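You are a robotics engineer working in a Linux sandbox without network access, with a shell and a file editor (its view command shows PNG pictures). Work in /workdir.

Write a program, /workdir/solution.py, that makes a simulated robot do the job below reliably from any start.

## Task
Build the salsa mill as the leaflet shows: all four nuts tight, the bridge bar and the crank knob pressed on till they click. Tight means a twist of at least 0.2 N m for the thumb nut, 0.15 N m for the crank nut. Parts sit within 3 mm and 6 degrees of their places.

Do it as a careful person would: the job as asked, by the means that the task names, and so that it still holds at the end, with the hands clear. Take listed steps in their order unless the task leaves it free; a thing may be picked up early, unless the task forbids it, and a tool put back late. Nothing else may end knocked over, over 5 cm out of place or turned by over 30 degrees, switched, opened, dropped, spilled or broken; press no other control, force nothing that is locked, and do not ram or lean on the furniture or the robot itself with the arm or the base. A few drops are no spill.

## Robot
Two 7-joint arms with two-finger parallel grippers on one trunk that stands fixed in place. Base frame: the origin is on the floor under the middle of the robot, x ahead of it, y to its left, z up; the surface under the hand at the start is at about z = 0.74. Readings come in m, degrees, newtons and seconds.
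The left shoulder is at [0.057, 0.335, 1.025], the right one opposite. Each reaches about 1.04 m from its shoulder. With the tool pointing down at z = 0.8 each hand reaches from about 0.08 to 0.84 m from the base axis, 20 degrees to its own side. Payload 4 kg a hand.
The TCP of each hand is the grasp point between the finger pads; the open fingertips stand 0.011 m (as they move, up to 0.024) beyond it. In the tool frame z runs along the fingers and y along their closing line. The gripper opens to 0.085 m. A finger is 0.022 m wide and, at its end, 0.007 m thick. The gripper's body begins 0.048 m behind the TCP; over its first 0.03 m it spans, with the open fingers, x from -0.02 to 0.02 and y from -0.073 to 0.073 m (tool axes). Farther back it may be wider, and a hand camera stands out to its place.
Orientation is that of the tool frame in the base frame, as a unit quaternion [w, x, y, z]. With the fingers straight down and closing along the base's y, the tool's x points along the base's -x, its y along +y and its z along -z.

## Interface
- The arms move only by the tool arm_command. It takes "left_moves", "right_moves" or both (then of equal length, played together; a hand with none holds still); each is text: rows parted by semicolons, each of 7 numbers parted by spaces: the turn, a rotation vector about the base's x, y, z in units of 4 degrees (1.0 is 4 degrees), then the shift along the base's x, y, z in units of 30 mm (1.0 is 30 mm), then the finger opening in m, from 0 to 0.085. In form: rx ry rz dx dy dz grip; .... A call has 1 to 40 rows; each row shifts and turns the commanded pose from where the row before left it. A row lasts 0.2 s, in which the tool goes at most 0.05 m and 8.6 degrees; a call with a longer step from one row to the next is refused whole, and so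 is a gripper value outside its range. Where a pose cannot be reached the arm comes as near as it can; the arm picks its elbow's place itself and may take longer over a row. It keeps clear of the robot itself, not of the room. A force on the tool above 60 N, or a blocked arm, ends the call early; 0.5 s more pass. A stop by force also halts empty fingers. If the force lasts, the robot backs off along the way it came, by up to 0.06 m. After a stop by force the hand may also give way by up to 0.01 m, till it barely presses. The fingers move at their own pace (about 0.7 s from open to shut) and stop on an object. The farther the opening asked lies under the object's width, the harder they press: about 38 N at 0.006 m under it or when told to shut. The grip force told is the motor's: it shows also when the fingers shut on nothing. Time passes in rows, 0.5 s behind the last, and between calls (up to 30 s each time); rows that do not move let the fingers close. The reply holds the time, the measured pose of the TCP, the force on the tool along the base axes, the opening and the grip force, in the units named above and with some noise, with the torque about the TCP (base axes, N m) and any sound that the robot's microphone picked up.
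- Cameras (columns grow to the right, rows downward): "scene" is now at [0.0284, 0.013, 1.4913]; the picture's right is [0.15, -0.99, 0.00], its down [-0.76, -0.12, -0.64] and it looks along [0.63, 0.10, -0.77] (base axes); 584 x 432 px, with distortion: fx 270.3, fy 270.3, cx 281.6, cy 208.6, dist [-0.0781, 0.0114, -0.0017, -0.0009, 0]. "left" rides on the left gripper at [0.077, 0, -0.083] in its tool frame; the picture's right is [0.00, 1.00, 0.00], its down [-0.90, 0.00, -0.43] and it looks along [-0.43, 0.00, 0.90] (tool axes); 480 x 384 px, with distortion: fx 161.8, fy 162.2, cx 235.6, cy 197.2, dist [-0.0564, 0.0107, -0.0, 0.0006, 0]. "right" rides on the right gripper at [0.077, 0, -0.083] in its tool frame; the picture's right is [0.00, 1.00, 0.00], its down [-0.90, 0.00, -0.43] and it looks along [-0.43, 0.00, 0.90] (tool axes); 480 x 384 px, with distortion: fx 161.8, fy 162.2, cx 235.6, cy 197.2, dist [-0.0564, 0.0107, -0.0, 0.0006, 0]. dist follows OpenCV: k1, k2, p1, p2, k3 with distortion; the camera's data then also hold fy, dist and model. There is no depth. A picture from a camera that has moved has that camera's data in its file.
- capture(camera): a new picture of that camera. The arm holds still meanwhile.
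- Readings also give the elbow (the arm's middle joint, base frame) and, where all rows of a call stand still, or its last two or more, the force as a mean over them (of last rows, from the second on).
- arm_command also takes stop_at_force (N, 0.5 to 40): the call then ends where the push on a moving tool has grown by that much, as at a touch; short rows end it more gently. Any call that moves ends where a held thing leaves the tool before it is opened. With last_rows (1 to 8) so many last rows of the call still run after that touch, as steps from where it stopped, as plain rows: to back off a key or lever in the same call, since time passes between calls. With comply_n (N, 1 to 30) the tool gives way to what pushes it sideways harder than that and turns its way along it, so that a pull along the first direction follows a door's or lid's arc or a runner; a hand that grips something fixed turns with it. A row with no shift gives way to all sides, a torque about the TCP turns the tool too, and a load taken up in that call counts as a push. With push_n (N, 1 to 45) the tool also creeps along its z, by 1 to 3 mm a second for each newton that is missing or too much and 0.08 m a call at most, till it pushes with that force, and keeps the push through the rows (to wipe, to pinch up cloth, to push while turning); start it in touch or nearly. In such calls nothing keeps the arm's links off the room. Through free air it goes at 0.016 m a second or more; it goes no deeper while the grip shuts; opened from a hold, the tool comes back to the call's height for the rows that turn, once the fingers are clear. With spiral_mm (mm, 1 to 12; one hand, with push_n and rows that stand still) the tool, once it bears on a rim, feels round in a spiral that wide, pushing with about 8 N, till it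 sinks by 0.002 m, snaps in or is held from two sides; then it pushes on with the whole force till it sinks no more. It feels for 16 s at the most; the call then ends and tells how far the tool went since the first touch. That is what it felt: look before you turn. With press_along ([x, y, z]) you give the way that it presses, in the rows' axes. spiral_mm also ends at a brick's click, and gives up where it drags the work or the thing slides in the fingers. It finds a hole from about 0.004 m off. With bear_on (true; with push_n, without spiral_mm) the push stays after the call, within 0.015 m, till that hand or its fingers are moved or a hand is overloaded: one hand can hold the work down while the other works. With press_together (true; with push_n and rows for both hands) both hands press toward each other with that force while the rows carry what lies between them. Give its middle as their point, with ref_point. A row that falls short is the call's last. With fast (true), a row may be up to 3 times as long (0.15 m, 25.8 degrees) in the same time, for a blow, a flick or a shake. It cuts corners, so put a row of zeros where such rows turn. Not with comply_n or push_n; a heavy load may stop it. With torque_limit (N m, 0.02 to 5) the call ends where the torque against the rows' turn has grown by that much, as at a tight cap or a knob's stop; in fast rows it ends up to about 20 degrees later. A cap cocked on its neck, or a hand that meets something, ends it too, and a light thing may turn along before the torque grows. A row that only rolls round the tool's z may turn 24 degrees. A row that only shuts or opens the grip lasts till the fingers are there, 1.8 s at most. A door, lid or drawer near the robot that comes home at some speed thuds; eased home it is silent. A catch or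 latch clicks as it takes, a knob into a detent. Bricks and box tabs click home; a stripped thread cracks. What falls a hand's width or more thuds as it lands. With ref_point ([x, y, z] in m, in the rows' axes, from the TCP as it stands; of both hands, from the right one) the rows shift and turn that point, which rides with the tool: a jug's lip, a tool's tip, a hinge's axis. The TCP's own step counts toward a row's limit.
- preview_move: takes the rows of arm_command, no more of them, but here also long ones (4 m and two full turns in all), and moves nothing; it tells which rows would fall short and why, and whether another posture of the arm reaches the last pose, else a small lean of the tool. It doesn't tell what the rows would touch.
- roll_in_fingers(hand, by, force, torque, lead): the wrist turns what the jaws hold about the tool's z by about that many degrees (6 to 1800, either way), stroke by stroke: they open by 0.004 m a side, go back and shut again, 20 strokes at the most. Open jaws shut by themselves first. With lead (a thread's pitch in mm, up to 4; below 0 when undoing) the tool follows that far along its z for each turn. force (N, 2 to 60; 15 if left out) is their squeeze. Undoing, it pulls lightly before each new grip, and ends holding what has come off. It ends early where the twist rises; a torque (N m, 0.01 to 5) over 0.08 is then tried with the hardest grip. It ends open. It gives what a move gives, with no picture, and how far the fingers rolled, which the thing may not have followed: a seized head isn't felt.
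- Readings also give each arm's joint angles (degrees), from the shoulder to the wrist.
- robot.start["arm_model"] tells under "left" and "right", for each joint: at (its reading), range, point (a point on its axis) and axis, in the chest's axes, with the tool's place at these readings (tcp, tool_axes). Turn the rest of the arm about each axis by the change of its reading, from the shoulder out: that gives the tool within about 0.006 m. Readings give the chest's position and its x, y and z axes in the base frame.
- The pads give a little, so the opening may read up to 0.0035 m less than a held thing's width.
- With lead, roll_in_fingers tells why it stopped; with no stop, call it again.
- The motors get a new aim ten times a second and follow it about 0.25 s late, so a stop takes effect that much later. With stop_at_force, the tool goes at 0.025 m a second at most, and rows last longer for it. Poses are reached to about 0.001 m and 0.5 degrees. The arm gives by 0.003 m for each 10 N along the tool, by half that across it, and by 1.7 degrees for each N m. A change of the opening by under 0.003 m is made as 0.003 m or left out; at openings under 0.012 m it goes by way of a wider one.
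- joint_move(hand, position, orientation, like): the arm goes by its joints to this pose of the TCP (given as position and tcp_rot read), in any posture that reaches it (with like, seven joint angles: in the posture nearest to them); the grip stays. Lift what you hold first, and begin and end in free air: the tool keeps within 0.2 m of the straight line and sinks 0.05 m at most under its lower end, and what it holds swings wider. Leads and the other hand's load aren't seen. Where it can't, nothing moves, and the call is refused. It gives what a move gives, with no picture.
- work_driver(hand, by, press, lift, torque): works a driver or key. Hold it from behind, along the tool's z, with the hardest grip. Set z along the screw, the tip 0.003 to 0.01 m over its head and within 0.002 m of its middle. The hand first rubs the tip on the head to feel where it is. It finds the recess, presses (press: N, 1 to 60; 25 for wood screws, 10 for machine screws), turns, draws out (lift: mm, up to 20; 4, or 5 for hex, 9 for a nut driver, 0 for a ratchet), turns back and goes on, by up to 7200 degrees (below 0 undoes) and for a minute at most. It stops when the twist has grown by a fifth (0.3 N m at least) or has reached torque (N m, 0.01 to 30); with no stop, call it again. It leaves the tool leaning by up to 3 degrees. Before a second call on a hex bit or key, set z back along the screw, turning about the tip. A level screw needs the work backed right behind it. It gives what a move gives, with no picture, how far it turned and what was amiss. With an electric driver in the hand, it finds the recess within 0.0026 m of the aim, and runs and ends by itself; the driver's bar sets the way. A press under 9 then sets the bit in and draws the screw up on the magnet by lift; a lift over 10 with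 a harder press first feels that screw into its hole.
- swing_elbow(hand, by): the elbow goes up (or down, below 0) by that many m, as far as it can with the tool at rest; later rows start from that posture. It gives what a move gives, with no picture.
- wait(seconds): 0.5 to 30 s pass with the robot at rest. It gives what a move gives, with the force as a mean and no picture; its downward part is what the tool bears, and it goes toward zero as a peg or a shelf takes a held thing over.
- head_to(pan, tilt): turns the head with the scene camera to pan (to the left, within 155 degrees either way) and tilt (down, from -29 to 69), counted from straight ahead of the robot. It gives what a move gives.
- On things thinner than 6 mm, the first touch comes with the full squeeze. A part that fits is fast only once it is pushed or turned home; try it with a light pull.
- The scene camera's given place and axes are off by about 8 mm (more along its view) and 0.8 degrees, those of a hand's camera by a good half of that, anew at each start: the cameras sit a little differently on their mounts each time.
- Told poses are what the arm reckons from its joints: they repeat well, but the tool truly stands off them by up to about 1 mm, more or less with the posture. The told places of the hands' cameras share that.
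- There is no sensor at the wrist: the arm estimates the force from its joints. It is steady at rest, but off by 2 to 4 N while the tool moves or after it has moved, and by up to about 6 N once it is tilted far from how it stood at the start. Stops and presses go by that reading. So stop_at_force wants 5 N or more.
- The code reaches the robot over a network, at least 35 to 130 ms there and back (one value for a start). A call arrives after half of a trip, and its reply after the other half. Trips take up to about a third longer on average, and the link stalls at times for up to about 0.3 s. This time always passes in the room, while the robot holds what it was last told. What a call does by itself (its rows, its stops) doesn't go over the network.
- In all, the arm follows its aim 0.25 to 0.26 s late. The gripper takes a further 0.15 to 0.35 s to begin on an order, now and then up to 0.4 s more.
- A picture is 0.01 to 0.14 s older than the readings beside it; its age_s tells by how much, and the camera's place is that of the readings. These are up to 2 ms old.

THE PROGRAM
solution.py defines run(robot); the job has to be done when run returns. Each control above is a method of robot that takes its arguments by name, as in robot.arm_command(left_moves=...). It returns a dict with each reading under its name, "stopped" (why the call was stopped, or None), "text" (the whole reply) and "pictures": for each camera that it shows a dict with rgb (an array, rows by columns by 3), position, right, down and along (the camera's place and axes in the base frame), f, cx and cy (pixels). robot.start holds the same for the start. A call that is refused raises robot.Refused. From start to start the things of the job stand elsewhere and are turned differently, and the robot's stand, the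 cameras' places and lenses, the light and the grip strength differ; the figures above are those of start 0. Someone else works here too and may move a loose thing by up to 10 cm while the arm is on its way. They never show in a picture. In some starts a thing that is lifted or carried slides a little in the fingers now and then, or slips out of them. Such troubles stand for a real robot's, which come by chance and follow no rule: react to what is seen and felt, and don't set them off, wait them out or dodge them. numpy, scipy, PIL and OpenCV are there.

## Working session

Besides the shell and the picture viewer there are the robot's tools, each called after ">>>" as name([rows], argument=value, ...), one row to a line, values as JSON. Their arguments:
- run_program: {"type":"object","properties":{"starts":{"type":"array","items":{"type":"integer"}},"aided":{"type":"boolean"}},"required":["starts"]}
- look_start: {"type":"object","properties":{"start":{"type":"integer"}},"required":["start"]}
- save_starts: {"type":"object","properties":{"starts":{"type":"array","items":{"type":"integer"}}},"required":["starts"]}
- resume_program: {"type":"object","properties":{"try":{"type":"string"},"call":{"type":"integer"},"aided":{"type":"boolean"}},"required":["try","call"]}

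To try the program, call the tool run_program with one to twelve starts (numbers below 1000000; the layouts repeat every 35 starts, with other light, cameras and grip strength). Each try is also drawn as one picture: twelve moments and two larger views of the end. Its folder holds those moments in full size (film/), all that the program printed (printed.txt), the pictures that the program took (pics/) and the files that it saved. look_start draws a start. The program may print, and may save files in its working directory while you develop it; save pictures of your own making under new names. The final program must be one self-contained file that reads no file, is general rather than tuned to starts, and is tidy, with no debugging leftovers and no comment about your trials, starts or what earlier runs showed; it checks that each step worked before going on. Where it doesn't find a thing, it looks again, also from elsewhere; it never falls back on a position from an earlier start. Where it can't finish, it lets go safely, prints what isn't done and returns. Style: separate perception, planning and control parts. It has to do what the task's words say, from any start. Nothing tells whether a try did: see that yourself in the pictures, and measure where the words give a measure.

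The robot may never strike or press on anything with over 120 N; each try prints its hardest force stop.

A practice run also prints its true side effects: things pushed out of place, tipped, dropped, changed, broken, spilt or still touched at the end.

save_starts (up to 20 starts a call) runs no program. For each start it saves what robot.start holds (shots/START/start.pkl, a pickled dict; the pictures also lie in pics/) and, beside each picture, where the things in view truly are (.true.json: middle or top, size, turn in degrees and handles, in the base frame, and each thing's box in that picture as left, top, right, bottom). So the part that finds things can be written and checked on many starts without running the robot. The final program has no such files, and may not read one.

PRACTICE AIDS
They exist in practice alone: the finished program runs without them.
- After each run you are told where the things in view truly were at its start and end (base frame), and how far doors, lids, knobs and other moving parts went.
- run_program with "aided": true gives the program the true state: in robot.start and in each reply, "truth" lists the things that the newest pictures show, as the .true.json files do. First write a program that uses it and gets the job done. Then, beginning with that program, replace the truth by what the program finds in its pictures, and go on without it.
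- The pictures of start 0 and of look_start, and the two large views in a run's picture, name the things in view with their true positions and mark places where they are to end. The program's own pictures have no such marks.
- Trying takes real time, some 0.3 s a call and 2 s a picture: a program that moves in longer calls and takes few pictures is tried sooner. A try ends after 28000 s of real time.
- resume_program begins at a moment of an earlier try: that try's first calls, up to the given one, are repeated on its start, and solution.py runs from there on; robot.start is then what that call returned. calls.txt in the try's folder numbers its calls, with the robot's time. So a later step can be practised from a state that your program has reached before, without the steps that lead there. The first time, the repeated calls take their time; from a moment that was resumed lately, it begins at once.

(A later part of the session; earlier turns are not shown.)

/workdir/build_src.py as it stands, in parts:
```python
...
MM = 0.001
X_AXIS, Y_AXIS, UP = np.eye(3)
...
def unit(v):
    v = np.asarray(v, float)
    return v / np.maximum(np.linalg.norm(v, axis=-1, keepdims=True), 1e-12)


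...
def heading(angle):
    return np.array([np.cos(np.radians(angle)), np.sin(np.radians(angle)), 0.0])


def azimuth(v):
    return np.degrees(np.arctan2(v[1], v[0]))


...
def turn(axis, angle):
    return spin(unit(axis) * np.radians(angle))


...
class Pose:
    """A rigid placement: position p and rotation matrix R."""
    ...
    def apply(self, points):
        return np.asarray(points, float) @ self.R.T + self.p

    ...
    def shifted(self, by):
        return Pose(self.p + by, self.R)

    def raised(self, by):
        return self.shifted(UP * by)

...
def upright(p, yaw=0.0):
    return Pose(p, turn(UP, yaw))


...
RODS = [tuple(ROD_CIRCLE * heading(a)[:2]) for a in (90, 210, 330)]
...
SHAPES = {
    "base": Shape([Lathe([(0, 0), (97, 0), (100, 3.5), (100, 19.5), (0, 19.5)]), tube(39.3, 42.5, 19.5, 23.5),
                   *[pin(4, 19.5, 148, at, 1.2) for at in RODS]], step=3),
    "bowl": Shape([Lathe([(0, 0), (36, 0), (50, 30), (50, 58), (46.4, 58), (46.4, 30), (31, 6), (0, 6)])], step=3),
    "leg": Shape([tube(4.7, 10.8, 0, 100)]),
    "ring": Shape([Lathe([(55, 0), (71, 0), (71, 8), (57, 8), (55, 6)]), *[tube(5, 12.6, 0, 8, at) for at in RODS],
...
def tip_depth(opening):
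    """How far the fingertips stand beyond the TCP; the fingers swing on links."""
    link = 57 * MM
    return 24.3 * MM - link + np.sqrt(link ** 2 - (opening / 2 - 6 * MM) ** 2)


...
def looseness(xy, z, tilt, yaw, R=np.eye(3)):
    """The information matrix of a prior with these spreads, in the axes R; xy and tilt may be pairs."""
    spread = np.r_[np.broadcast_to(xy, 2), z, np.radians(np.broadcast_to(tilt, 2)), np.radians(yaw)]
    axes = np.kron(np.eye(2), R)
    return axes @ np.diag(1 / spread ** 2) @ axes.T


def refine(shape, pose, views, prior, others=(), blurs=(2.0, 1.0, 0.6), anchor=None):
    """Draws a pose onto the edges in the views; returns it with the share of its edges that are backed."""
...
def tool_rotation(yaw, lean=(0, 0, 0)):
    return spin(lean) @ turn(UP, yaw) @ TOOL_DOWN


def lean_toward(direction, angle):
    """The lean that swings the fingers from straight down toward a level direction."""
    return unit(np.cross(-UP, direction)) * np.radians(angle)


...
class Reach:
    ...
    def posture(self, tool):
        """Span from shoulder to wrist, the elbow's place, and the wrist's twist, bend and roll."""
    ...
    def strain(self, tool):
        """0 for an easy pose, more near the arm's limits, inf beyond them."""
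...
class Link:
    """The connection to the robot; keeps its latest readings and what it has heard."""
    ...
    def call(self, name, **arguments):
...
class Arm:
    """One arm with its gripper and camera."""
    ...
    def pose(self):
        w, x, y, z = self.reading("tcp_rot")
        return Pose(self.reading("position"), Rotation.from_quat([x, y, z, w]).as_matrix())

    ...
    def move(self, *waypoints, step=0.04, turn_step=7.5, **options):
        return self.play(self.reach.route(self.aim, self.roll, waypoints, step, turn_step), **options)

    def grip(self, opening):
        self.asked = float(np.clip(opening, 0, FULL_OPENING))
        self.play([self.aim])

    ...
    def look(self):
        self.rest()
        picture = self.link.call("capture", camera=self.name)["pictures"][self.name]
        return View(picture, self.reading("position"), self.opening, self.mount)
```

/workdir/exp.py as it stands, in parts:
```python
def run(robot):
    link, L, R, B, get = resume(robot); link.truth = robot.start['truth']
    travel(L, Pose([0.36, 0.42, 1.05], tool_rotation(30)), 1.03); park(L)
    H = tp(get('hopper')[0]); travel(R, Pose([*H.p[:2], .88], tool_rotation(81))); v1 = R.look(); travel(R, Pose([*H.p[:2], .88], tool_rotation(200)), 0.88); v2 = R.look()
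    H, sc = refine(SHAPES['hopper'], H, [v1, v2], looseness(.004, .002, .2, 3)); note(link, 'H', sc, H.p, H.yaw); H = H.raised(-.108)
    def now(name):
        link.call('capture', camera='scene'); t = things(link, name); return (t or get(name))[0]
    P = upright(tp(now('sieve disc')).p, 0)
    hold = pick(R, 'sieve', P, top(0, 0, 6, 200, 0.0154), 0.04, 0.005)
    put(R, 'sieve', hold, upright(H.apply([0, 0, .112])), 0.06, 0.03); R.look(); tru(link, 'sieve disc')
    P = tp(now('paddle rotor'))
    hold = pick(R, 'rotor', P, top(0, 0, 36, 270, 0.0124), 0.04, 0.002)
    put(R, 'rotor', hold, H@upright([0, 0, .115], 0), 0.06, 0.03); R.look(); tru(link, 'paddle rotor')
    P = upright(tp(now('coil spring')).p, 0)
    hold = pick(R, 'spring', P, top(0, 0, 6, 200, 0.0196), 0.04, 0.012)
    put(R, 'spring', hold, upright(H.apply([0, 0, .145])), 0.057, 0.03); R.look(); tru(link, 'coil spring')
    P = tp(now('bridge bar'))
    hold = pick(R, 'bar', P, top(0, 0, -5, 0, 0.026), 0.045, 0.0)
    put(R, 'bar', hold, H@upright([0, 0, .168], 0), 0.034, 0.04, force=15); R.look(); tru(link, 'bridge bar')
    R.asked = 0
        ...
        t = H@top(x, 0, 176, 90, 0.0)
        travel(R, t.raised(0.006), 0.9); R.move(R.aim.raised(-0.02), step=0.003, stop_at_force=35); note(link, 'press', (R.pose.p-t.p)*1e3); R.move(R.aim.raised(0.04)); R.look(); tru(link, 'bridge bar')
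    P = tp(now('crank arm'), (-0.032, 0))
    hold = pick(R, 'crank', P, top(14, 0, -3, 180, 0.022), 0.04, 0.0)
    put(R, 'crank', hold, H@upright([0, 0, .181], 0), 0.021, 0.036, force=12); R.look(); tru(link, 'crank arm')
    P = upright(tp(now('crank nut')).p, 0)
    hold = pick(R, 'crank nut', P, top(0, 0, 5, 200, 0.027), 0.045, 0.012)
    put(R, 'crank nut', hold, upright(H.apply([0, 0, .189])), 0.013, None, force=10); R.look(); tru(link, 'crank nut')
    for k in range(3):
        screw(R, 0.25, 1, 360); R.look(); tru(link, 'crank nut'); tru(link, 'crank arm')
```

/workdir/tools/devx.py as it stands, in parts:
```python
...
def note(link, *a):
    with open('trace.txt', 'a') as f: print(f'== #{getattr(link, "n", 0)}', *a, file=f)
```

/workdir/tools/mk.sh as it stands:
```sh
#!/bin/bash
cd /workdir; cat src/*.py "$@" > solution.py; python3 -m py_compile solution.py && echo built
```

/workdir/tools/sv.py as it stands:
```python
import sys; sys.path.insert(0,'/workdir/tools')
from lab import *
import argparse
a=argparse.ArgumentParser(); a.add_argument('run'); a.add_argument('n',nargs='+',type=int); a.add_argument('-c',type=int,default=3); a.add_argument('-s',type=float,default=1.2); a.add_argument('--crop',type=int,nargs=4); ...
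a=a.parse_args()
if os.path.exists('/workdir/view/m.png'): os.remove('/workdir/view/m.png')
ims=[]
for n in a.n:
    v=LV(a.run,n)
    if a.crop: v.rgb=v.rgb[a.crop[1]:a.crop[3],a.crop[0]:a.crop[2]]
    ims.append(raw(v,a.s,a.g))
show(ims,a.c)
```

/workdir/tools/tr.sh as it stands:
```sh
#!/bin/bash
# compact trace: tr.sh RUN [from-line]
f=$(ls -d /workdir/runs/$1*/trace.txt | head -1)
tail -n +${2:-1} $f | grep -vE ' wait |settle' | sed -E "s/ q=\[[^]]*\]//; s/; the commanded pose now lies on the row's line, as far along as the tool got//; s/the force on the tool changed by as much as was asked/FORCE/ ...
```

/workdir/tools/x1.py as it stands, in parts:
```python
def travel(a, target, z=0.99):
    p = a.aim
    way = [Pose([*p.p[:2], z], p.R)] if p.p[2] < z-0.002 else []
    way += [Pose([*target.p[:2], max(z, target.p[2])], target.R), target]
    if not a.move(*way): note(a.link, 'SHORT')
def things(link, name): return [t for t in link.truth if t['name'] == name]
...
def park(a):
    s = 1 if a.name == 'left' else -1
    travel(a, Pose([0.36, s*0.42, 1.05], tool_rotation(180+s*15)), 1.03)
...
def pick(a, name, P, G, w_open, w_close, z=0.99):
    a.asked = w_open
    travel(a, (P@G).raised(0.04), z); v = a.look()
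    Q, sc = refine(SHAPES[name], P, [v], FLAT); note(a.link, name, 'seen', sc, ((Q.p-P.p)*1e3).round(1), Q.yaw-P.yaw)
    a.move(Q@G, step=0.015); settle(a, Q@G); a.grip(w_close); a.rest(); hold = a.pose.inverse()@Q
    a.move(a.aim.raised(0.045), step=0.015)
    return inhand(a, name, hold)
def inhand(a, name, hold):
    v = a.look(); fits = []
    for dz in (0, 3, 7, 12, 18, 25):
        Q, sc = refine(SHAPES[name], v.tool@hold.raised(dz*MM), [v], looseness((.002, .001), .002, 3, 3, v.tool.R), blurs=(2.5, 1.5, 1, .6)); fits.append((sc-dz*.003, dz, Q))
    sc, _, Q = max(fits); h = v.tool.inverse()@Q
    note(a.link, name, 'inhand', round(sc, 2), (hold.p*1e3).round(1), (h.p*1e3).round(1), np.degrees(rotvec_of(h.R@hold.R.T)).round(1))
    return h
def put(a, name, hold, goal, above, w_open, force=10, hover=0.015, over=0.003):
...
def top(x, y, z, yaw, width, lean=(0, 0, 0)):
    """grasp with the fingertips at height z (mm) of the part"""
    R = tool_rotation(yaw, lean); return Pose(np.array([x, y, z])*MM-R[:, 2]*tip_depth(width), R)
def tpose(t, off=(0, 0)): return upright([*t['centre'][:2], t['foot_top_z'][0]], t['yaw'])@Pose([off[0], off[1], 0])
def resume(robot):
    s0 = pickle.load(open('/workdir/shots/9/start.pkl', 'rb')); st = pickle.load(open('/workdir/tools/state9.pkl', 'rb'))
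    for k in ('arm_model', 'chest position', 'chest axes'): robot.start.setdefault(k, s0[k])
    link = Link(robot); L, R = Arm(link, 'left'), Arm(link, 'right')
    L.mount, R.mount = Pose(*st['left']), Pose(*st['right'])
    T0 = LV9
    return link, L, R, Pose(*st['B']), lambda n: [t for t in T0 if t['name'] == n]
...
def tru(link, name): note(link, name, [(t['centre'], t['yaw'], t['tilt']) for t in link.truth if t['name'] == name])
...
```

```bash
cd /workdir && tools/tr.sh 012 1 260 | grep -vE '^#[0-9]+ t=[0-9]+ [lr] p=.*[0-9] $'; ls runs/012_start9/v | tr '\n' ' '
```

```text
== #9 H 0.7222677772957051 [ 0.5633 -0.1636  0.7524] 171.37845012992906
== #13 sieve seen 0.7790341446881033 [ 0.4 -0.1  0.9] -0.00432960457192746
== #20 sieve inhand 0.73 [-0.4  1.2 31.2] [-0.2  0.2 30.2] [ 0.1 -0.3 -0. ]
== #23 sieve inhand 0.7 [-0.2  0.2 30.2] [-0.2  0.2 30.1] [-0.   0.1 -0. ]
#26 t=46 r {'stop_at_force': 10} p=[ 0.5641 -0.1636  0.7864] F=[-1.4, -0.1, 2.4] T=[0.18, -0.09, 0.03] w=0.0161 gf=32.1 
== #26 sieve seated? [ 0.7  0.1 -0.1]
== #30 sieve disc [([0.564, -0.163, 0.769], 172.0, 0)]
== #34 rotor seen 0.7057513213926717 [-0.9 -0.1  0.2] 0.4672356593866738
== #41 rotor inhand 0.64 [-0.2  0.1 61.3] [ 0.4  0.1 61. ] [-0.1  0.5  0.7]
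== #44 rotor inhand 0.65 [ 0.4  0.1 61. ] [ 0.6 -0.1 60.3] [ 0.3 -0.3 -0.3]
#49 t=74 r {'stop_at_force': 10} p=[ 0.5642 -0.1641  0.8188] F=[0.0, 0.5, 0.7] T=[-0.09, 0.19, 0.11] w=0.0128 gf=33.2 
== #49 rotor seated? [ 0.4 -0.4 -0.9]
== #53 paddle rotor [([0.564, -0.164, 0.802], 172.0, 0)]
== #57 spring seen 0.8202309036969245 [-0.7 -0.3 -0.1] 0.0010862979043827488
== #64 spring inhand 0.53 [ 0.1 -0.3 31.1] [-1.3 -0.  32.2] [-0.9  1.4  0. ]
== #67 spring inhand 0.57 [-1.3 -0.  32.2] [-3.7  0.1 35.9] [-3.1 -1.8  0.1]
#71 t=101 r {'stop_at_force': 10} p=[ 0.5681 -0.1651  0.8624] F=[-0.4, 0.5, -1.0] T=[-0.06, -0.06, 0.08] w=0.0196 gf=25.4 ["stopped in row 8: FORCE"]
== #71 spring seated? [ 0.6 -0.1 37.1]
== #75 coil spring [([0.563, -0.164, 0.8], -139.0, 0)]
== #79 bar seen 0.8175993577171505 [ 0.2 -0.4  0.3] -0.10263665341470585
== #86 bar inhand 0.76 [-0.2 -0.3 19.3] [-0.1  0.1 19. ] [ 0.3 -0.4  0.1]
== #89 bar inhand 0.82 [-0.1  0.1 19. ] [ 0.4  0.2 18.4] [-0.6  0.1 -0.1]
#91 t=127 r {'stop_at_force': 15} p=[ 0.5635 -0.1636  0.8313] F=[0.7, 0.9, 3.7] T=[-0.27, 0.37, 0.09] w=0.026 gf=33.2 
== #91 bar seated? [0.4 0.3 0.5]
== #95 bridge bar [([0.563, -0.164, 0.817], 171.0, 0)]
#97 t=136 r {'stop_at_force': 35} p=[ 0.5343 -0.1585  0.8438] F=[-6.7, -1.4, 21.7] T=[-0.04, 0.09, 0.05] w=0.0 gf=22.6 ['heard: snap']
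== #97 press [ 0.374   1.0886 -0.6412]
== #100 bridge bar [([0.563, -0.163, 0.816], 171.0, 0)]
#102 t=142 r {'stop_at_force': 35} p=[ 0.5935 -0.1677  0.8437] F=[-6.6, -1.1, 19.4] T=[-0.23, 0.01, 0.01] w=0.0 gf=23.6 
== #102 press [ 0.2521  0.8829 -0.6322]
== #105 bridge bar [([0.563, -0.163, 0.816], 171.0, 0)]
== #109 crank seen 0.8209777285735453 [-0.1  1.2  0.5] 0.0790631054558446
== #117 crank inhand 0.75 [-13.7  -0.8  25.2] [-12.1   0.3  22.6] [ 0.6 -1.1 -0.3]
== #121 crank inhand 0.65 [-12.1   0.3  22.6] [-13.9   0.1  24.2] [-0.5 -0.9  0.1]
#124 t=175 r {'stop_at_force': 12} p=[ 0.551  -0.1627  0.8493] F=[-0.6, 0.8, 1.8] T=[-0.19, -0.34, 0.07] w=0.022 gf=32.9 
== #124 crank seated? [ 0.4 -0.6 -0.8]
== #128 crank arm [([0.53, -0.16, 0.839], 172.0, 4)]
== #132 crank nut seen 0.6432350673076865 [0.3 0.1 0.1] 0.000350752834624333
== #140 crank nut inhand 0.55 [ 0.3 -0.2 29.6] [ 0.3  0.2 29.1] [-0.2 -1.1  0. ]
== #143 crank nut inhand 0.6 [ 0.3  0.2 29.1] [ 0.1  0.2 29.2] [ 0.4 -0.9  0. ]
#147 t=203 r {'stop_at_force': 10} p=[ 0.563  -0.1643  0.8691] F=[-0.1, 0.5, -0.3] T=[-0.1, -0.08, 0.04] w=0.0275 gf=33.0 ["stopped in row 4: FORCE"]
== #147 crank nut seated? [0.5 0.1 6.5]
== #149 crank nut [([0.563, -0.164, 0.849], -90.0, 0)]
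#150 t=226 r roll {'hand': 'right', 'by': 360, 'lead': 1.25, 'torque': 0.25} p=[ 0.5607 -0.1633  0.8686] F=[0.6, 0.6, -0.1] T=[-0.11, 0.16, -0.02] w=0.0411 gf=0.1 ['fingers rolled: 360.0', 'strokes: 3']
== #150 keys {'stopped': None, 't': 226.5, 'fingers rolled': 360.0, 'strokes': 3, 'pictures': {}}
== #152 crank nut [([0.563, -0.162, 0.849], -88.0, 1)]
== #152 crank arm [([0.572, -0.195, 0.836], -74.0, 11)]
#153 t=260 r roll {'hand': 'right', 'by': 360, 'lead': 1.25, 'torque': 0.25} p=[ 0.5605 -0.164   0.8692] F=[-1.0, 0.7, -0.2] T=[0.03, -0.19, 0.01] w=0.0411 gf=0.1 ['fingers rolled: 360.0', 'strokes: 3']
== #153 keys {'stopped': None, 't': 259.9, 'fingers rolled': 360.0, 'strokes': 3, 'pictures': {}}
== #155 crank nut [([0.562, -0.161, 0.848], -88.0, 1)]
== #155 crank arm [([0.555, -0.128, 0.836], 104.0, 12)]
#156 t=294 r roll {'hand': 'right', 'by': 360, 'lead': 1.25, 'torque': 0.25} p=[ 0.5614 -0.1629  0.8708] F=[-1.3, -0.1, -0.7] T=[0.15, -0.07, 0.09] w=0.0411 gf=0.1 ['fingers rolled: 360.0', 'strokes: 3']
== #156 keys {'stopped': None, 't': 293.5, 'fingers rolled': 360.0, 'strokes': 3, 'pictures': {}}
== #158 crank nut [([0.563, -0.162, 0.847], -87.0, 0)]
== #158 crank arm [([0.593, -0.147, 0.837], 26.0, 10)]
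0006.pkl 0009.pkl 0010.pkl 0013.pkl 0020.pkl 0023.pkl 0030.pkl 0031.pkl 0034.pkl 0041.pkl 0044.pkl 0053.pkl 0054.pkl 0057.pkl 0064.pkl 0067.pkl 0075.pkl 0076.pkl 0079.pkl 0086.pkl 0089.pkl 0095.pkl 0100.pkl 0105.pkl 0106.pkl 0109.pkl 0117.pkl 0121.pkl 0128.pkl 0129.pkl 0132.pkl 0140.pkl 0143.pkl 0149.pkl 0152.pkl 0155.pkl 0158.pkl 
```

```bash
cd /workdir && python3 - <<'EOF'
s=open('tools/x1.py').read()
s=s.replace("looseness((.002, .001), .002, 3, 3, v.tool.R), blurs","looseness((.0005, .001), .002, 3, 3, v.tool.R), blurs").replace("for dz in (0, 3, 7, 12, 18, 25):","for dz in (0, 7, 14, 25):").replace("v.tool@hold.raised(dz*MM)","(v.tool@hold).raised(-dz*MM)").replace("sc-dz*.003","sc-dz*.003-.1*(dz>0)")
open('tools/x1.py','w').write(s)
s=open('exp.py').read()
a=s.index("    for k in range(3):\n        screw")
s=s[:a]+'''    R.grip(0.04); R.move(R.aim.raised(0.03)); R.look(); tru(link, 'crank nut'); tru(link, 'crank arm')
    out = H.R[:, 0]; pinp = H.apply([.064, 0, .203]); L.asked = 0.035
    Rh = tool_rotation(azimuth(out)+180, lean_toward(-out, 55)); t = Pose(pinp-Rh[:, 2]*0.012, Rh)
    note(link, 'hold', L.reach.posture(t))
    travel(L, t.shifted(-0.05*t.axis), 1.0); L.move(t, step=0.01); L.grip(0.0); L.look()
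    R.move(R.aim.raised(-0.033), step=0.01)
    for k in range(5):
        r = link.call('roll_in_fingers', hand='right', by=720, lead=1.25, torque=0.25); R.aim = R.pose; R.asked = R.opening; R.look(); tru(link, 'crank nut'); tru(link, 'crank arm')
        if r['stopped']: break
    R.move(R.aim.raised(0.06)); L.grip(0.035); L.move(t.shifted(-0.06*t.axis), step=0.02); park(L)
    c = np.array([0.664, -0.39, 0.7385]); R.asked = 0.05; vs = []
    for y in (130, 220): travel(R, Pose([*c[:2], .83], tool_rotation(y)), 0.95 if y == 130 else .83); vs.append(R.look())
    fits = []
    for az in range(0, 360, 30):
        Rk = turn(UP, az)@turn(Y_AXIS, 83.6); P = Pose(c+UP*.0128-Rk[:, 2]*.022, Rk)
        Q, sc = refine(SHAPES['knob'], P, vs, looseness(.004, .001, 1, 20), blurs=(4, 3, 2, 1, .6)); fits.append((sc, az, Q))
    sc, az, P = max(fits); note(link, 'knob', sc, az, P.p, P.axis)
    opts = []
    for flip in (0, 180):
        Rg = turn(Y_AXIS, -42)@tool_rotation(flip); G = Pose(np.array([0, 0, .016])+Rg[:, 2]*(0.003-tip_depth(.025)), Rg)
        for yaw in range(0, 360, 20):
            goal = H@upright([.064, 0, .189], yaw); opts.append((R.reach.strain(P@G)+R.reach.strain((goal@G).raised(.04))+abs(R.reach.posture(goal@G)[4]-R.reach.posture(P@G)[4])/300, flip, yaw, G, goal))
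    s, flip, yaw, G, goal = min(opts); note(link, 'plan', s, flip, yaw)
    hold = pick(R, 'knob', P, G, 0.05, 0.012)
    put(R, 'knob', hold, goal, 0.024, 0.045, force=12); R.look(); tru(link, 'crank knob')
    R.asked = 0; t = H@top(64, 0, 233, 90, 0.0)
    travel(R, t.raised(0.008), 0.95); R.move(R.aim.raised(-0.026), step=0.003, stop_at_force=35); note(link, 'press', (R.pose.p-t.p)*1e3); R.move(R.aim.raised(0.04)); R.look(); tru(link, 'crank knob'); tru(link, 'hopper')
'''
s=s.replace("    link, L, R, B, get = resume(robot); link.truth = robot.start['truth']\n","""    link, L, R, B, get = resume(robot); link.truth = robot.start['truth']
    B = tpose(things(link, 'mill base')[0])
    if B.p[0] > 0.7:
        park(R)
        rod = B.apply(np.r_[RODS[0], 0]*MM); L.asked = 0.03
        t = Pose([*rod[:2], 0.875], tool_rotation(160, lean_toward(heading(-20), 35)))
        travel(L, t); L.grip(0.0)
        for k in range(4): L.move(L.aim.shifted(np.array([-0.04, -0.003, 0])), step=0.005)
        L.grip(0.03); L.move(L.aim.raised(0.08)); L.look()
        return
""")
open('exp.py','w').write(s)
EOF
tools/mk.sh tools/devx.py tools/x1.py exp.py
```

```text
built
```

>>> run_program(starts=[9,12], aided=true)

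```text
start 9: the program ran to its end; ended at 482 s after 211 calls; force stops 0; side effects: none; picture: runs/013_start9/film.png
truly, at the start (base frame, m): mill base middle [0.545, 0.089, 0.814], turned -95.0 degrees; catch bowl middle [0.392, 0.282, 0.781], turned -61.0 degrees; mill leg middle [0.657, 0.273, 0.802], turned -88.0 degrees; mill leg middle [0.597, 0.271, 0.802], turned -88.0 degrees; mill leg middle [0.537, 0.269, 0.802], turned -88.0 degrees; carrier ring middle [0.582, 0.446, 0.772], turned -88.0 degrees; hopper middle [0.563, -0.163, 0.789], turned 171.0 degrees; sieve disc middle [0.338, 0.06, 0.753], turned 173.0 degrees; paddle rotor middle [0.431, -0.328, 0.795], turned -108.0 degrees; coil spring middle [0.69, -0.301, 0.751], turned -122.0 degrees; crank arm middle [0.35, -0.284, 0.78], turned -90.0 degrees; thumb nut middle [0.336, 0.604, 0.748], turned 21.0 degrees; thumb nut middle [0.436, 0.584, 0.748], turned 92.0 degrees; thumb nut middle [0.409, 0.524, 0.76], turned -118.0 degrees; bridge bar middle [0.35, -0.13, 0.768], turned -90.0 degrees; crank nut middle [0.401, -0.075, 0.76], turned -91.0 degrees
truly, at the end (base frame, m): mill base middle [0.545, 0.089, 0.814], turned -95.0 degrees; catch bowl middle [0.392, 0.282, 0.781], turned -61.0 degrees; mill leg middle [0.657, 0.273, 0.802], turned -88.0 degrees; mill leg middle [0.597, 0.271, 0.802], turned -88.0 degrees; mill leg middle [0.537, 0.269, 0.802], turned -88.0 degrees; carrier ring middle [0.582, 0.446, 0.772], turned -88.0 degrees; hopper middle [0.564, -0.164, 0.789], turned 171.0 degrees; sieve disc middle [0.565, -0.164, 0.769], turned 174.0 degrees; paddle rotor middle [0.565, -0.164, 0.802], turned 164.0 degrees; coil spring middle [0.564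, -0.163, 0.8], turned -134.0 degrees; crank arm middle [0.533, -0.157, 0.84], turned 168.0 degrees; thumb nut middle [0.336, 0.604, 0.748], turned 21.0 degrees; thumb nut middle [0.436, 0.584, 0.748], turned 92.0 degrees; thumb nut middle [0.409, 0.524, 0.76], turned -118.0 degrees; bridge bar middle [0.564, -0.164, 0.816], turned 171.0 degrees; crank nut middle [0.564, -0.164, 0.843], turned -103.0 degrees

start 12: the program ran to its end; ended at 27 s after 11 calls; force stops 0; side effects: none; picture: runs/013_start12/film.png
truly, at the start (base frame, m): mill base middle [0.728, 0.103, 0.814], turned -90.0 degrees; catch bowl middle [0.512, 0.164, 0.769], turned -122.0 degrees; mill leg middle [0.78, 0.265, 0.802], turned -90.0 degrees; mill leg middle [0.72, 0.265, 0.802], turned -90.0 degrees; mill leg middle [0.66, 0.265, 0.802], turned -90.0 degrees; carrier ring middle [0.712, 0.44, 0.772], turned -90.0 degrees; hopper middle [0.763, -0.153, 0.789], turned -98.0 degrees; sieve disc middle [0.626, -0.086, 0.765], turned -98.0 degrees; paddle rotor middle [0.63, -0.408, 0.783], turned 161.0 degrees; coil spring middle [0.681, -0.328, 0.763], turned 114.0 degrees; crank arm middle [0.509, -0.264, 0.78], turned -98.0 degrees; thumb nut middle [0.482, 0.571, 0.748], turned 78.0 degrees; thumb nut middle [0.559, 0.401, 0.76], turned -37.0 degrees; thumb nut middle [0.721, 0.326, 0.76], turned 167.0 degrees; bridge bar middle [0.529, -0.112, 0.768], turned -98.0 degrees; crank nut middle [0.796, -0.363, 0.76], turned 106.0 degrees
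truly, at the end (base frame, m): mill base middle [0.576, 0.09, 0.814], turned -88.0 degrees; catch bowl middle [0.467, 0.179, 0.769], turned -145.0 degrees; mill leg middle [0.78, 0.265, 0.802], turned -90.0 degrees; mill leg middle [0.72, 0.265, 0.802], turned -90.0 degrees; mill leg middle [0.66, 0.265, 0.802], turned -90.0 degrees; carrier ring middle [0.712, 0.44, 0.772], turned -90.0 degrees; hopper middle [0.763, -0.153, 0.789], turned -98.0 degrees; sieve disc middle [0.626, -0.086, 0.765], turned -98.0 degrees; paddle rotor middle [0.63, -0.408, 0.783], turned 161.0 degrees; coil spring middle [0.681, -0.328, 0.763], turned 114.0 degrees; crank arm middle [0.509, -0.264, 0.78], turned -98.0 degrees; thumb nut middle [0.482, 0.571, 0.748], turned 78.0 degrees; thumb nut middle [0.559, 0.401, 0.76], turned -37.0 degrees; thumb nut middle [0.721, 0.326, 0.76], turned 167.0 degrees; bridge bar middle [0.529, -0.112, 0.768], turned -98.0 degrees; crank nut middle [0.796, -0.363, 0.76], turned 106.0 degrees
```

```bash
cd /workdir && tools/tr.sh 013_start9 1 260 | grep -vE '^#[0-9]+ t=[0-9]+ [lr] p=.*[0-9] $' | grep -vE 'seen|keys' | tail -n +9; tools/tr.sh 013_start12 | tail -n 8; ls runs/013_start9/v | tail -n 14 | tr '\n' ' '
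```

```text
#47 t=72 r {'stop_at_force': 10} p=[ 0.5633 -0.1638  0.8187] F=[-0.6, 0.4, 2.2] T=[0.04, 0.14, -0.05] w=0.0128 gf=32.8 
== #47 rotor seated? [-0.3 -0.2 -0.8]
== #51 paddle rotor [([0.563, -0.164, 0.802], 172.0, 0)]
== #62 spring inhand 0.51 [ 0.2  0.  30.5] [-0.5  0.3 30.5] [-2.  -1.2  0. ]
== #65 spring inhand 0.55 [-0.5  0.3 30.5] [ 0.   0.8 32.3] [-2.   2.8 -0.2]
#69 t=101 r {'stop_at_force': 10} p=[ 0.5642 -0.1644  0.8199] F=[-0.4, -0.5, -0.8] T=[0.15, 0.21, -0.1] w=0.0196 gf=25.8 
== #69 spring seated? [-0.5  0.2 -1.7]
== #73 coil spring [([0.564, -0.162, 0.8], -125.0, 0)]
== #84 bar inhand 0.76 [ 0.3 -0.3 20. ] [ 0.3  0.1 19.7] [-0.  -0.3  0.2]
== #87 bar inhand 0.83 [ 0.3  0.1 19.7] [ 0.5  0.2 19.3] [-0.7  0.  -0.1]
#90 t=128 r {'stop_at_force': 15} p=[ 0.5631 -0.1635  0.8323] F=[-1.1, 0.4, 3.5] T=[-0.24, 0.11, 0.05] w=0.026 gf=32.2 
== #90 bar seated? [0.4 0.1 0.7]
== #94 bridge bar [([0.564, -0.163, 0.817], 172.0, 0)]
#96 t=137 r {'stop_at_force': 35} p=[ 0.5355 -0.1614  0.844 ] F=[-6.3, -1.6, 22.1] T=[-0.26, 0.25, 0.04] w=0.0 gf=22.8 ['heard: snap']
== #96 press [ 1.7076 -2.198  -0.3633]
== #99 bridge bar [([0.563, -0.163, 0.816], 172.0, 0)]
#101 t=143 r {'stop_at_force': 35} p=[ 0.5945 -0.1701  0.8436] F=[-7.9, -1.6, 20.7] T=[-0.21, 0.04, 0.14] w=0.0 gf=23.2 
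== #101 press [ 1.3879 -1.8887 -0.6958]
== #104 bridge bar [([0.563, -0.163, 0.816], 172.0, 0)]
== #117 crank inhand 0.64 [-14.5   0.2  21.5] [-14.3   0.   28.1] [ 2.1 -2.4 -0.2]
== #121 crank inhand 0.71 [-14.3   0.   28.1] [-14.1  -0.2  28.2] [0.2 0.4 0.2]
#125 t=177 r {'stop_at_force': 12} p=[ 0.5513 -0.1627  0.8615] F=[-0.1, 1.3, -0.4] T=[-0.07, 0.11, 0.06] w=0.022 gf=33.0 ["stopped in row 6: FORCE"]
== #125 crank seated? [ 0.8 -0.   7.4]
== #129 crank arm [([0.531, -0.159, 0.839], 172.0, 4)]
== #142 crank nut inhand 0.55 [ 0.1 -0.6 29.2] [-0.1 -0.  28.8] [ 0.2 -1.4 -0. ]
== #145 crank nut inhand 0.57 [-0.1 -0.  28.8] [ 0.2 -0.3 28.6] [1.8 1.9 0.1]
#148 t=205 r {'stop_at_force': 10} p=[ 0.5636 -0.1626  0.8689] F=[0.0, 0.8, 0.9] T=[0.11, -0.04, 0.06] w=0.0275 gf=32.6 ["stopped in row 4: FORCE"]
== #148 crank nut seated? [0.5 0.3 7. ]
== #150 crank nut [([0.563, -0.163, 0.849], -90.0, 2)]
== #154 crank nut [([0.564, -0.163, 0.849], -90.0, 1)]
== #154 crank arm [([0.531, -0.16, 0.839], 172.0, 4)]
== #154 hold ((0.48223662227831976), array([0.1799, 0.0379, 1.3002]), (94.17261505025192), (45.28411998778551), (39.37853354001983))
#161 t=274 r roll {'hand': 'right', 'by': 720, 'lead': 1.25, 'torque': 0.25} p=[ 0.5632 -0.1625  0.8671] F=[-0.2, 0.2, -0.9] T=[0.04, 0.14, -0.07] w=0.0411 gf=0.1 ['fingers rolled: 720.0', 'strokes: 5']
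== #163 crank nut [([0.564, -0.164, 0.847], -82.0, 0)]
== #163 crank arm [([0.531, -0.158, 0.839], 170.0, 4)]
#164 t=334 r roll {'hand': 'right', 'by': 720, 'lead': 1.25, 'torque': 0.25} p=[ 0.5631 -0.1623  0.8677] F=[-1.2, 0.6, -0.3] T=[-0.09, 0.01, -0.15] w=0.0416 gf=0.0 ['fingers rolled: 720.0', 'strokes: 5']
== #166 crank nut [([0.563, -0.164, 0.845], -78.0, 1)]
== #166 crank arm [([0.531, -0.158, 0.839], 170.0, 4)]
#167 t=396 r roll {'hand': 'right', 'by': 720, 'lead': 1.25, 'torque': 0.25} p=[ 0.5618 -0.1629  0.8678] F=[-0.4, -0.4, -1.5] T=[0.11, 0.12, 0.07] w=0.0416 gf=0.0 ['fingers rolled: 720.0', 'strokes: 5']
== #169 crank nut [([0.562, -0.164, 0.844], -78.0, 2)]
== #169 crank arm [([0.531, -0.158, 0.841], 170.0, 2)]
#170 t=418 r roll {'hand': 'right', 'by': 720, 'lead': 1.25, 'torque': 0.25} p=[ 0.5623 -0.1646  0.8681] F=[0.0, 1.2, 0.5] T=[-0.18, 0.15, -0.06] w=0.0411 gf=0.1 ['fingers rolled: 12.0', 'strokes: 2', 'stopped: the twist at the wrist rose to the torque asked f
== #172 crank nut [([0.562, -0.164, 0.844], -101.0, 2)]
== #172 crank arm [([0.531, -0.158, 0.84], 169.0, 2)]
== #182 knob 0.701365435027088 90 [ 0.6553 -0.4105  0.7507] [0.415  0.9036 0.1061]
== #182 plan 0.6101507109107354 0 280
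== #194 knob inhand 0.6 [10.5  0.  32.7] [ 9.5  0.1 33.5] [-0.1 -2.7  0. ]
== #197 knob inhand 0.76 [ 9.5  0.1 33.5] [ 8.1 -0.  36. ] [ 0.  -2.7 -0. ]
#202 t=468 r {'stop_at_force': 12} p=[ 0.5003 -0.1684  0.8676] F=[-3.3, -0.1, 9.1] T=[-0.25, -0.01, -0.16] w=0.0275 gf=32.6 
== #202 knob seated? [-0.4  0.8  0.6]
== #206 crank knob []
#208 t=480 r {'stop_at_force': 35} p=[ 0.5005 -0.1536  0.9011] F=[-8.6, -2.7, 31.8] T=[-0.07, 0.4, 0.05] w=0.0 gf=22.9 ['heard: snap']
== #208 press [ 0.2795  0.6433 -0.3014]
== #211 crank knob []
== #211 hopper [([0.564, -0.164, 0.789], 171.0, 0)]
#2 t=12 l p=[0.807  0.1026 0.8741] F=[1.8, 0.3, -0.7] T=[-0.08, 0.21, 0.05] w=0.0295 gf=0.1 
#3 t=13 l p=[0.8074 0.1027 0.8752] F=[2.0, 1.3, 0.2] T=[-0.11, -0.02, -0.01] w=0.0072 gf=33.9 
#4 t=16 l p=[0.7717 0.1024 0.8749] F=[9.7, 1.8, 0.2] T=[-0.01, 0.2, -0.14] w=0.0072 gf=33.7 
#5 t=18 l p=[0.7322 0.0992 0.8745] F=[11.9, 0.4, 0.9] T=[0.07, 0.22, -0.16] w=0.0072 gf=33.9 
#6 t=20 l p=[0.6932 0.0964 0.8741] F=[11.3, 1.8, -0.8] T=[-0.07, 0.08, -0.15] w=0.0076 gf=33.9 
#7 t=23 l p=[0.6528 0.093  0.8738] F=[11.0, 1.1, 0.9] T=[-0.05, 0.26, -0.14] w=0.0072 gf=33.9 
#8 t=25 l p=[0.6527 0.093  0.8737] F=[1.6, 0.7, 0.9] T=[0.05, 0.29, -0.12] w=0.0301 gf=0.0 
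#9 t=26 l p=[0.6485 0.0923 0.9546] F=[2.5, -0.7, 0.4] T=[0.13, 0.3, 0.03] w=0.0301 gf=0.1 
0150.pkl 0154.pkl 0159.pkl 0163.pkl 0166.pkl 0169.pkl 0172.pkl 0179.pkl 0182.pkl 0185.pkl 0194.pkl 0197.pkl 0206.pkl 0211.pkl 
```

```bash
cd /workdir
cat > exp.py <<'EOF'
SURVEY = [(0.40, 0.50, 90, 0, 0), (0.62, 0.52, 115, 15, 0), (0.66, 0.32, 180, 20, 0), (0.62, 0.14, 255, 10, -10), (0.40, 0.12, 240, 0, 0), (0.42, 0.34, 310, -10, 10)]
def run(robot):
    link = Link(robot); link.truth = robot.start['truth']; L, R = Arm(link, 'left'), Arm(link, 'right')
    B = tpose(things(link, 'mill base')[0])
    for a, s in ((L, 1), (R, -1)):
        a.move(Pose([0.36, s*0.45, 1.08], tool_rotation(s*60)))
    link.call('capture', camera='scene')
    for a, s in ((L, 1), (R, -1)):
        for x, y, yaw, lx, ly in SURVEY:
            a.move(Pose([x, s*y, 0.98], tool_rotation(s*yaw, lean_toward(X_AXIS, lx)+lean_toward(Y_AXIS, s*ly)))); a.look()
        c = B.p; out = unit(np.r_[(c-a.reach.shoulder)[:2], 0]); az = azimuth(out); side = np.cross(UP, out)
        for yaw, lean, z in ((305, (10, -15), .94), (240, (0, 10), .94), (180, (28, 0), .94), (115, (0, 0), .94), (50, (8, 0), .94)):
            t = Pose([*c[:2], z], tool_rotation(az+s*yaw, lean_toward(out, lean[0])+lean_toward(side, lean[1])))
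            while a.reach.posture(t)[0] > 0.715: t = t.shifted(-out*0.01)
            a.move(t); a.look()
        a.move(a.aim.raised(0.06), Pose([0.36, s*0.45, 1.08], tool_rotation(s*60)))
EOF
tools/mk.sh tools/devx.py tools/x1.py exp.py
```

```text
built
```

>>> run_program(starts=[0,1,2,4], aided=true)

```text
start 0: the program ran to its end; ended at 96 s after 71 calls; force stops 0; side effects: none; picture: runs/014_start0/film.png
truly, at the start (base frame, m): mill base middle [0.659, 0.15, 0.814], turned -81.0 degrees; catch bowl middle [0.498, 0.407, 0.781], turned 179.0 degrees; mill leg middle [0.73, 0.315, 0.802], turned -90.0 degrees; mill leg middle [0.67, 0.315, 0.802], turned -90.0 degrees; mill leg middle [0.61, 0.315, 0.802], turned -90.0 degrees; carrier ring middle [0.662, 0.49, 0.772], turned -90.0 degrees; hopper middle [0.722, -0.131, 0.789], turned -93.0 degrees; sieve disc middle [0.693, -0.391, 0.753], turned 162.0 degrees; paddle rotor middle [0.522, -0.32, 0.759], turned -166.0 degrees; coil spring middle [0.513, 0.039, 0.751], turned -46.0 degrees; crank arm middle [0.477, -0.261, 0.78], turned -93.0 degrees; thumb nut middle [0.511, 0.629, 0.748], turned -29.0 degrees; thumb nut middle [0.755, 0.372, 0.76], turned 117.0 degrees; thumb nut middle [0.455, 0.249, 0.748], turned 69.0 degrees; bridge bar middle [0.486, -0.107, 0.768], turned -93.0 degrees; crank nut middle [0.594, -0.14, 0.76], turned -38.0 degrees
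truly, at the end (base frame, m): mill base middle [0.659, 0.15, 0.814], turned -81.0 degrees; catch bowl middle [0.498, 0.407, 0.781], turned 179.0 degrees; mill leg middle [0.73, 0.315, 0.802], turned -90.0 degrees; mill leg middle [0.67, 0.315, 0.802], turned -90.0 degrees; mill leg middle [0.61, 0.315, 0.802], turned -90.0 degrees; carrier ring middle [0.662, 0.49, 0.772], turned -90.0 degrees; hopper middle [0.722, -0.131, 0.789], turned -93.0 degrees; sieve disc middle [0.693, -0.391, 0.753], turned 162.0 degrees; paddle rotor middle [0.522, -0.32, 0.759], turned -166.0 degrees; coil spring middle [0.513, 0.039, 0.751], turned -46.0 degrees; crank arm middle [0.477, -0.261, 0.78], turned -93.0 degrees; thumb nut middle [0.511, 0.629, 0.748], turned -29.0 degrees; thumb nut middle [0.455, 0.249, 0.748], turned 69.0 degrees; bridge bar middle [0.486, -0.107, 0.768], turned -93.0 degrees; crank nut middle [0.594, -0.14, 0.76], turned -38.0 degrees; crank knob middle [0.62, -0.267, 0.765], turned -154.0 degrees

start 1: the program ran to its end; ended at 95 s after 71 calls; force stops 0; side effects: none; picture: runs/014_start1/film.png
truly, at the start (base frame, m): mill base middle [0.622, 0.09, 0.814], turned -84.0 degrees; catch bowl middle [0.44, 0.312, 0.781], turned 104.0 degrees; mill leg middle [0.735, 0.325, 0.802], turned -86.0 degrees; mill leg middle [0.675, 0.321, 0.802], turned -86.0 degrees; mill leg middle [0.615, 0.316, 0.802], turned -86.0 degrees; carrier ring middle [0.653, 0.494, 0.772], turned -86.0 degrees; hopper middle [0.662, -0.165, 0.789], turned -95.0 degrees; sieve disc middle [0.487, -0.111, 0.765], turned -90.0 degrees; paddle rotor middle [0.449, -0.35, 0.795], turned 82.0 degrees; coil spring middle [0.407, 0.103, 0.751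], turned 51.0 degrees; crank arm middle [0.395, -0.303, 0.78], turned -90.0 degrees; thumb nut middle [0.352, 0.364, 0.748], turned -106.0 degrees; thumb nut middle [0.467, 0.406, 0.76], turned 150.0 degrees; thumb nut middle [0.401, 0.535, 0.751], turned 123.0 degrees; bridge bar middle [0.394, -0.149, 0.768], turned -90.0 degrees; crank nut middle [0.644, -0.409, 0.748], turned 135.0 degrees
truly, at the end (base frame, m): mill base middle [0.622, 0.09, 0.814], turned -84.0 degrees; catch bowl middle [0.44, 0.312, 0.781], turned 104.0 degrees; mill leg middle [0.735, 0.325, 0.802], turned -86.0 degrees; mill leg middle [0.675, 0.321, 0.802], turned -86.0 degrees; mill leg middle [0.615, 0.316, 0.802], turned -86.0 degrees; carrier ring middle [0.653, 0.494, 0.772], turned -86.0 degrees; hopper middle [0.662, -0.165, 0.789], turned -95.0 degrees; sieve disc middle [0.487, -0.111, 0.765], turned -90.0 degrees; paddle rotor middle [0.449, -0.35, 0.795], turned 82.0 degrees; coil spring middle [0.407, 0.103, 0.751], turned 51.0 degrees; crank arm middle [0.395, -0.303, 0.78], turned -90.0 degrees; thumb nut middle [0.352, 0.364, 0.748], turned -106.0 degrees; thumb nut middle [0.467, 0.406, 0.76], turned 150.0 degrees; thumb nut middle [0.401, 0.535, 0.751], turned 123.0 degrees; bridge bar middle [0.394, -0.149, 0.768], turned -90.0 degrees; crank nut middle [0.644, -0.409, 0.748], turned 135.0 degrees

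start 2: the program ran to its end; ended at 104 s after 72 calls; force stops 0; side effects: none; picture: runs/014_start2/film.png
truly, at the start (base frame, m): mill base middle [0.442, 0.092, 0.814], turned 84.0 degrees; catch bowl middle [0.399, 0.36, 0.781], turned -91.0 degrees; mill leg middle [0.685, 0.277, 0.802], turned -98.0 degrees; mill leg middle [0.626, 0.285, 0.802], turned -98.0 degrees; mill leg middle [0.566, 0.293, 0.802], turned -98.0 degrees; carrier ring middle [0.641, 0.46, 0.772], turned -98.0 degrees; hopper middle [0.647, -0.035, 0.785], turned 96.0 degrees; sieve disc middle [0.46, -0.374, 0.763], turned 93.0 degrees; paddle rotor middle [0.542, -0.255, 0.795], turned -176.0 degrees; coil spring middle [0.734, -0.315, 0.751], turned -171.0 degrees; crank arm middle [0.385, -0.301, 0.78], turned -91.0 degrees; thumb nut middle [0.358, 0.523, 0.748], turned 93.0 degrees; thumb nut middle [0.546, 0.593, 0.748], turned 131.0 degrees; thumb nut middle [0.505, 0.444, 0.76], turned 129.0 degrees; bridge bar middle [0.389, -0.147, 0.768], turned -91.0 degrees; crank nut middle [0.495, -0.1, 0.76], turned 122.0 degrees
truly, at the end (base frame, m): mill base middle [0.442, 0.092, 0.814], turned 84.0 degrees; catch bowl middle [0.399, 0.36, 0.781], turned -91.0 degrees; mill leg middle [0.685, 0.277, 0.802], turned -98.0 degrees; mill leg middle [0.626, 0.285, 0.802], turned -98.0 degrees; mill leg middle [0.566, 0.293, 0.802], turned -98.0 degrees; carrier ring middle [0.641, 0.46, 0.772], turned -98.0 degrees; hopper middle [0.647, -0.035, 0.785], turned 96.0 degrees; sieve disc middle [0.46, -0.374, 0.763], turned 93.0 degrees; paddle rotor middle [0.542, -0.255, 0.795], turned -176.0 degrees; coil spring middle [0.734, -0.315, 0.751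], turned -171.0 degrees; crank arm middle [0.385, -0.301, 0.78], turned -91.0 degrees; thumb nut middle [0.358, 0.523, 0.748], turned 93.0 degrees; thumb nut middle [0.546, 0.593, 0.748], turned 131.0 degrees; thumb nut middle [0.505, 0.444, 0.76], turned 129.0 degrees; bridge bar middle [0.389, -0.147, 0.768], turned -91.0 degrees; crank nut middle [0.495, -0.1, 0.76], turned 122.0 degrees

start 4: the program ran to its end; ended at 96 s after 71 calls; force stops 0; side effects: none; picture: runs/014_start4/film.png
truly, at the start (base frame, m): mill base middle [0.525, 0.135, 0.814], turned -90.0 degrees; catch bowl middle [0.38, 0.414, 0.781], turned -121.0 degrees; mill leg middle [0.652, 0.299, 0.802], turned -110.0 degrees; mill leg middle [0.596, 0.319, 0.802], turned -110.0 degrees; mill leg middle [0.539, 0.339, 0.802], turned -110.0 degrees; carrier ring middle [0.646, 0.487, 0.772], turned -110.0 degrees; hopper middle [0.567, -0.116, 0.789], turned -91.0 degrees; sieve disc middle [0.424, -0.065, 0.765], turned -91.0 degrees; paddle rotor middle [0.509, -0.38, 0.751], turned 38.0 degrees; coil spring middle [0.41, -0.265, 0.763], turned -167.0 degrees; crank arm middle [0.327, -0.256, 0.78], turned -91.0 degrees; thumb nut middle [0.566, 0.387, 0.76], turned -19.0 degrees; thumb nut middle [0.646, 0.355, 0.76], turned -148.0 degrees; thumb nut middle [0.47, 0.489, 0.76], turned 27.0 degrees; bridge bar middle [0.33, -0.102, 0.768], turned -91.0 degrees; crank nut middle [0.372, -0.217, 0.76], turned -13.0 degrees
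truly, at the end (base frame, m): mill base middle [0.525, 0.135, 0.814], turned -90.0 degrees; catch bowl middle [0.38, 0.414, 0.781], turned -121.0 degrees; mill leg middle [0.652, 0.299, 0.802], turned -110.0 degrees; mill leg middle [0.596, 0.319, 0.802], turned -110.0 degrees; mill leg middle [0.539, 0.339, 0.802], turned -110.0 degrees; carrier ring middle [0.646, 0.487, 0.772], turned -110.0 degrees; hopper middle [0.567, -0.116, 0.789], turned -91.0 degrees; sieve disc middle [0.424, -0.065, 0.765], turned -91.0 degrees; paddle rotor middle [0.509, -0.38, 0.751], turned 38.0 degrees; coil spring middle [0.41, -0.265, 0.763], turned -167.0 degrees; crank arm middle [0.327, -0.256, 0.78], turned -91.0 degrees; thumb nut middle [0.566, 0.387, 0.76], turned -19.0 degrees; thumb nut middle [0.646, 0.355, 0.76], turned -148.0 degrees; thumb nut middle [0.47, 0.489, 0.76], turned 27.0 degrees; bridge bar middle [0.33, -0.102, 0.768], turned -91.0 degrees; crank nut middle [0.372, -0.217, 0.76], turned -13.0 degrees
```

```bash
cd /workdir; grep -hE 'stopped|reach|heard' runs/014*/trace.txt | cut -c1-300 | head; ls runs/014_start0/v | tr '\n' ' '; python3 tools/sv.py 014_start0 3 6 9 12 15 18 21 40 43 46 49 52 -c 4 -s 1
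```

```text
0003.pkl 0006.pkl 0009.pkl 0012.pkl 0015.pkl 0018.pkl 0021.pkl 0024.pkl 0027.pkl 0030.pkl 0033.pkl 0036.pkl 0040.pkl 0043.pkl 0046.pkl 0049.pkl 0052.pkl 0055.pkl 0058.pkl 0061.pkl 0064.pkl 0067.pkl 0070.pkl 
```

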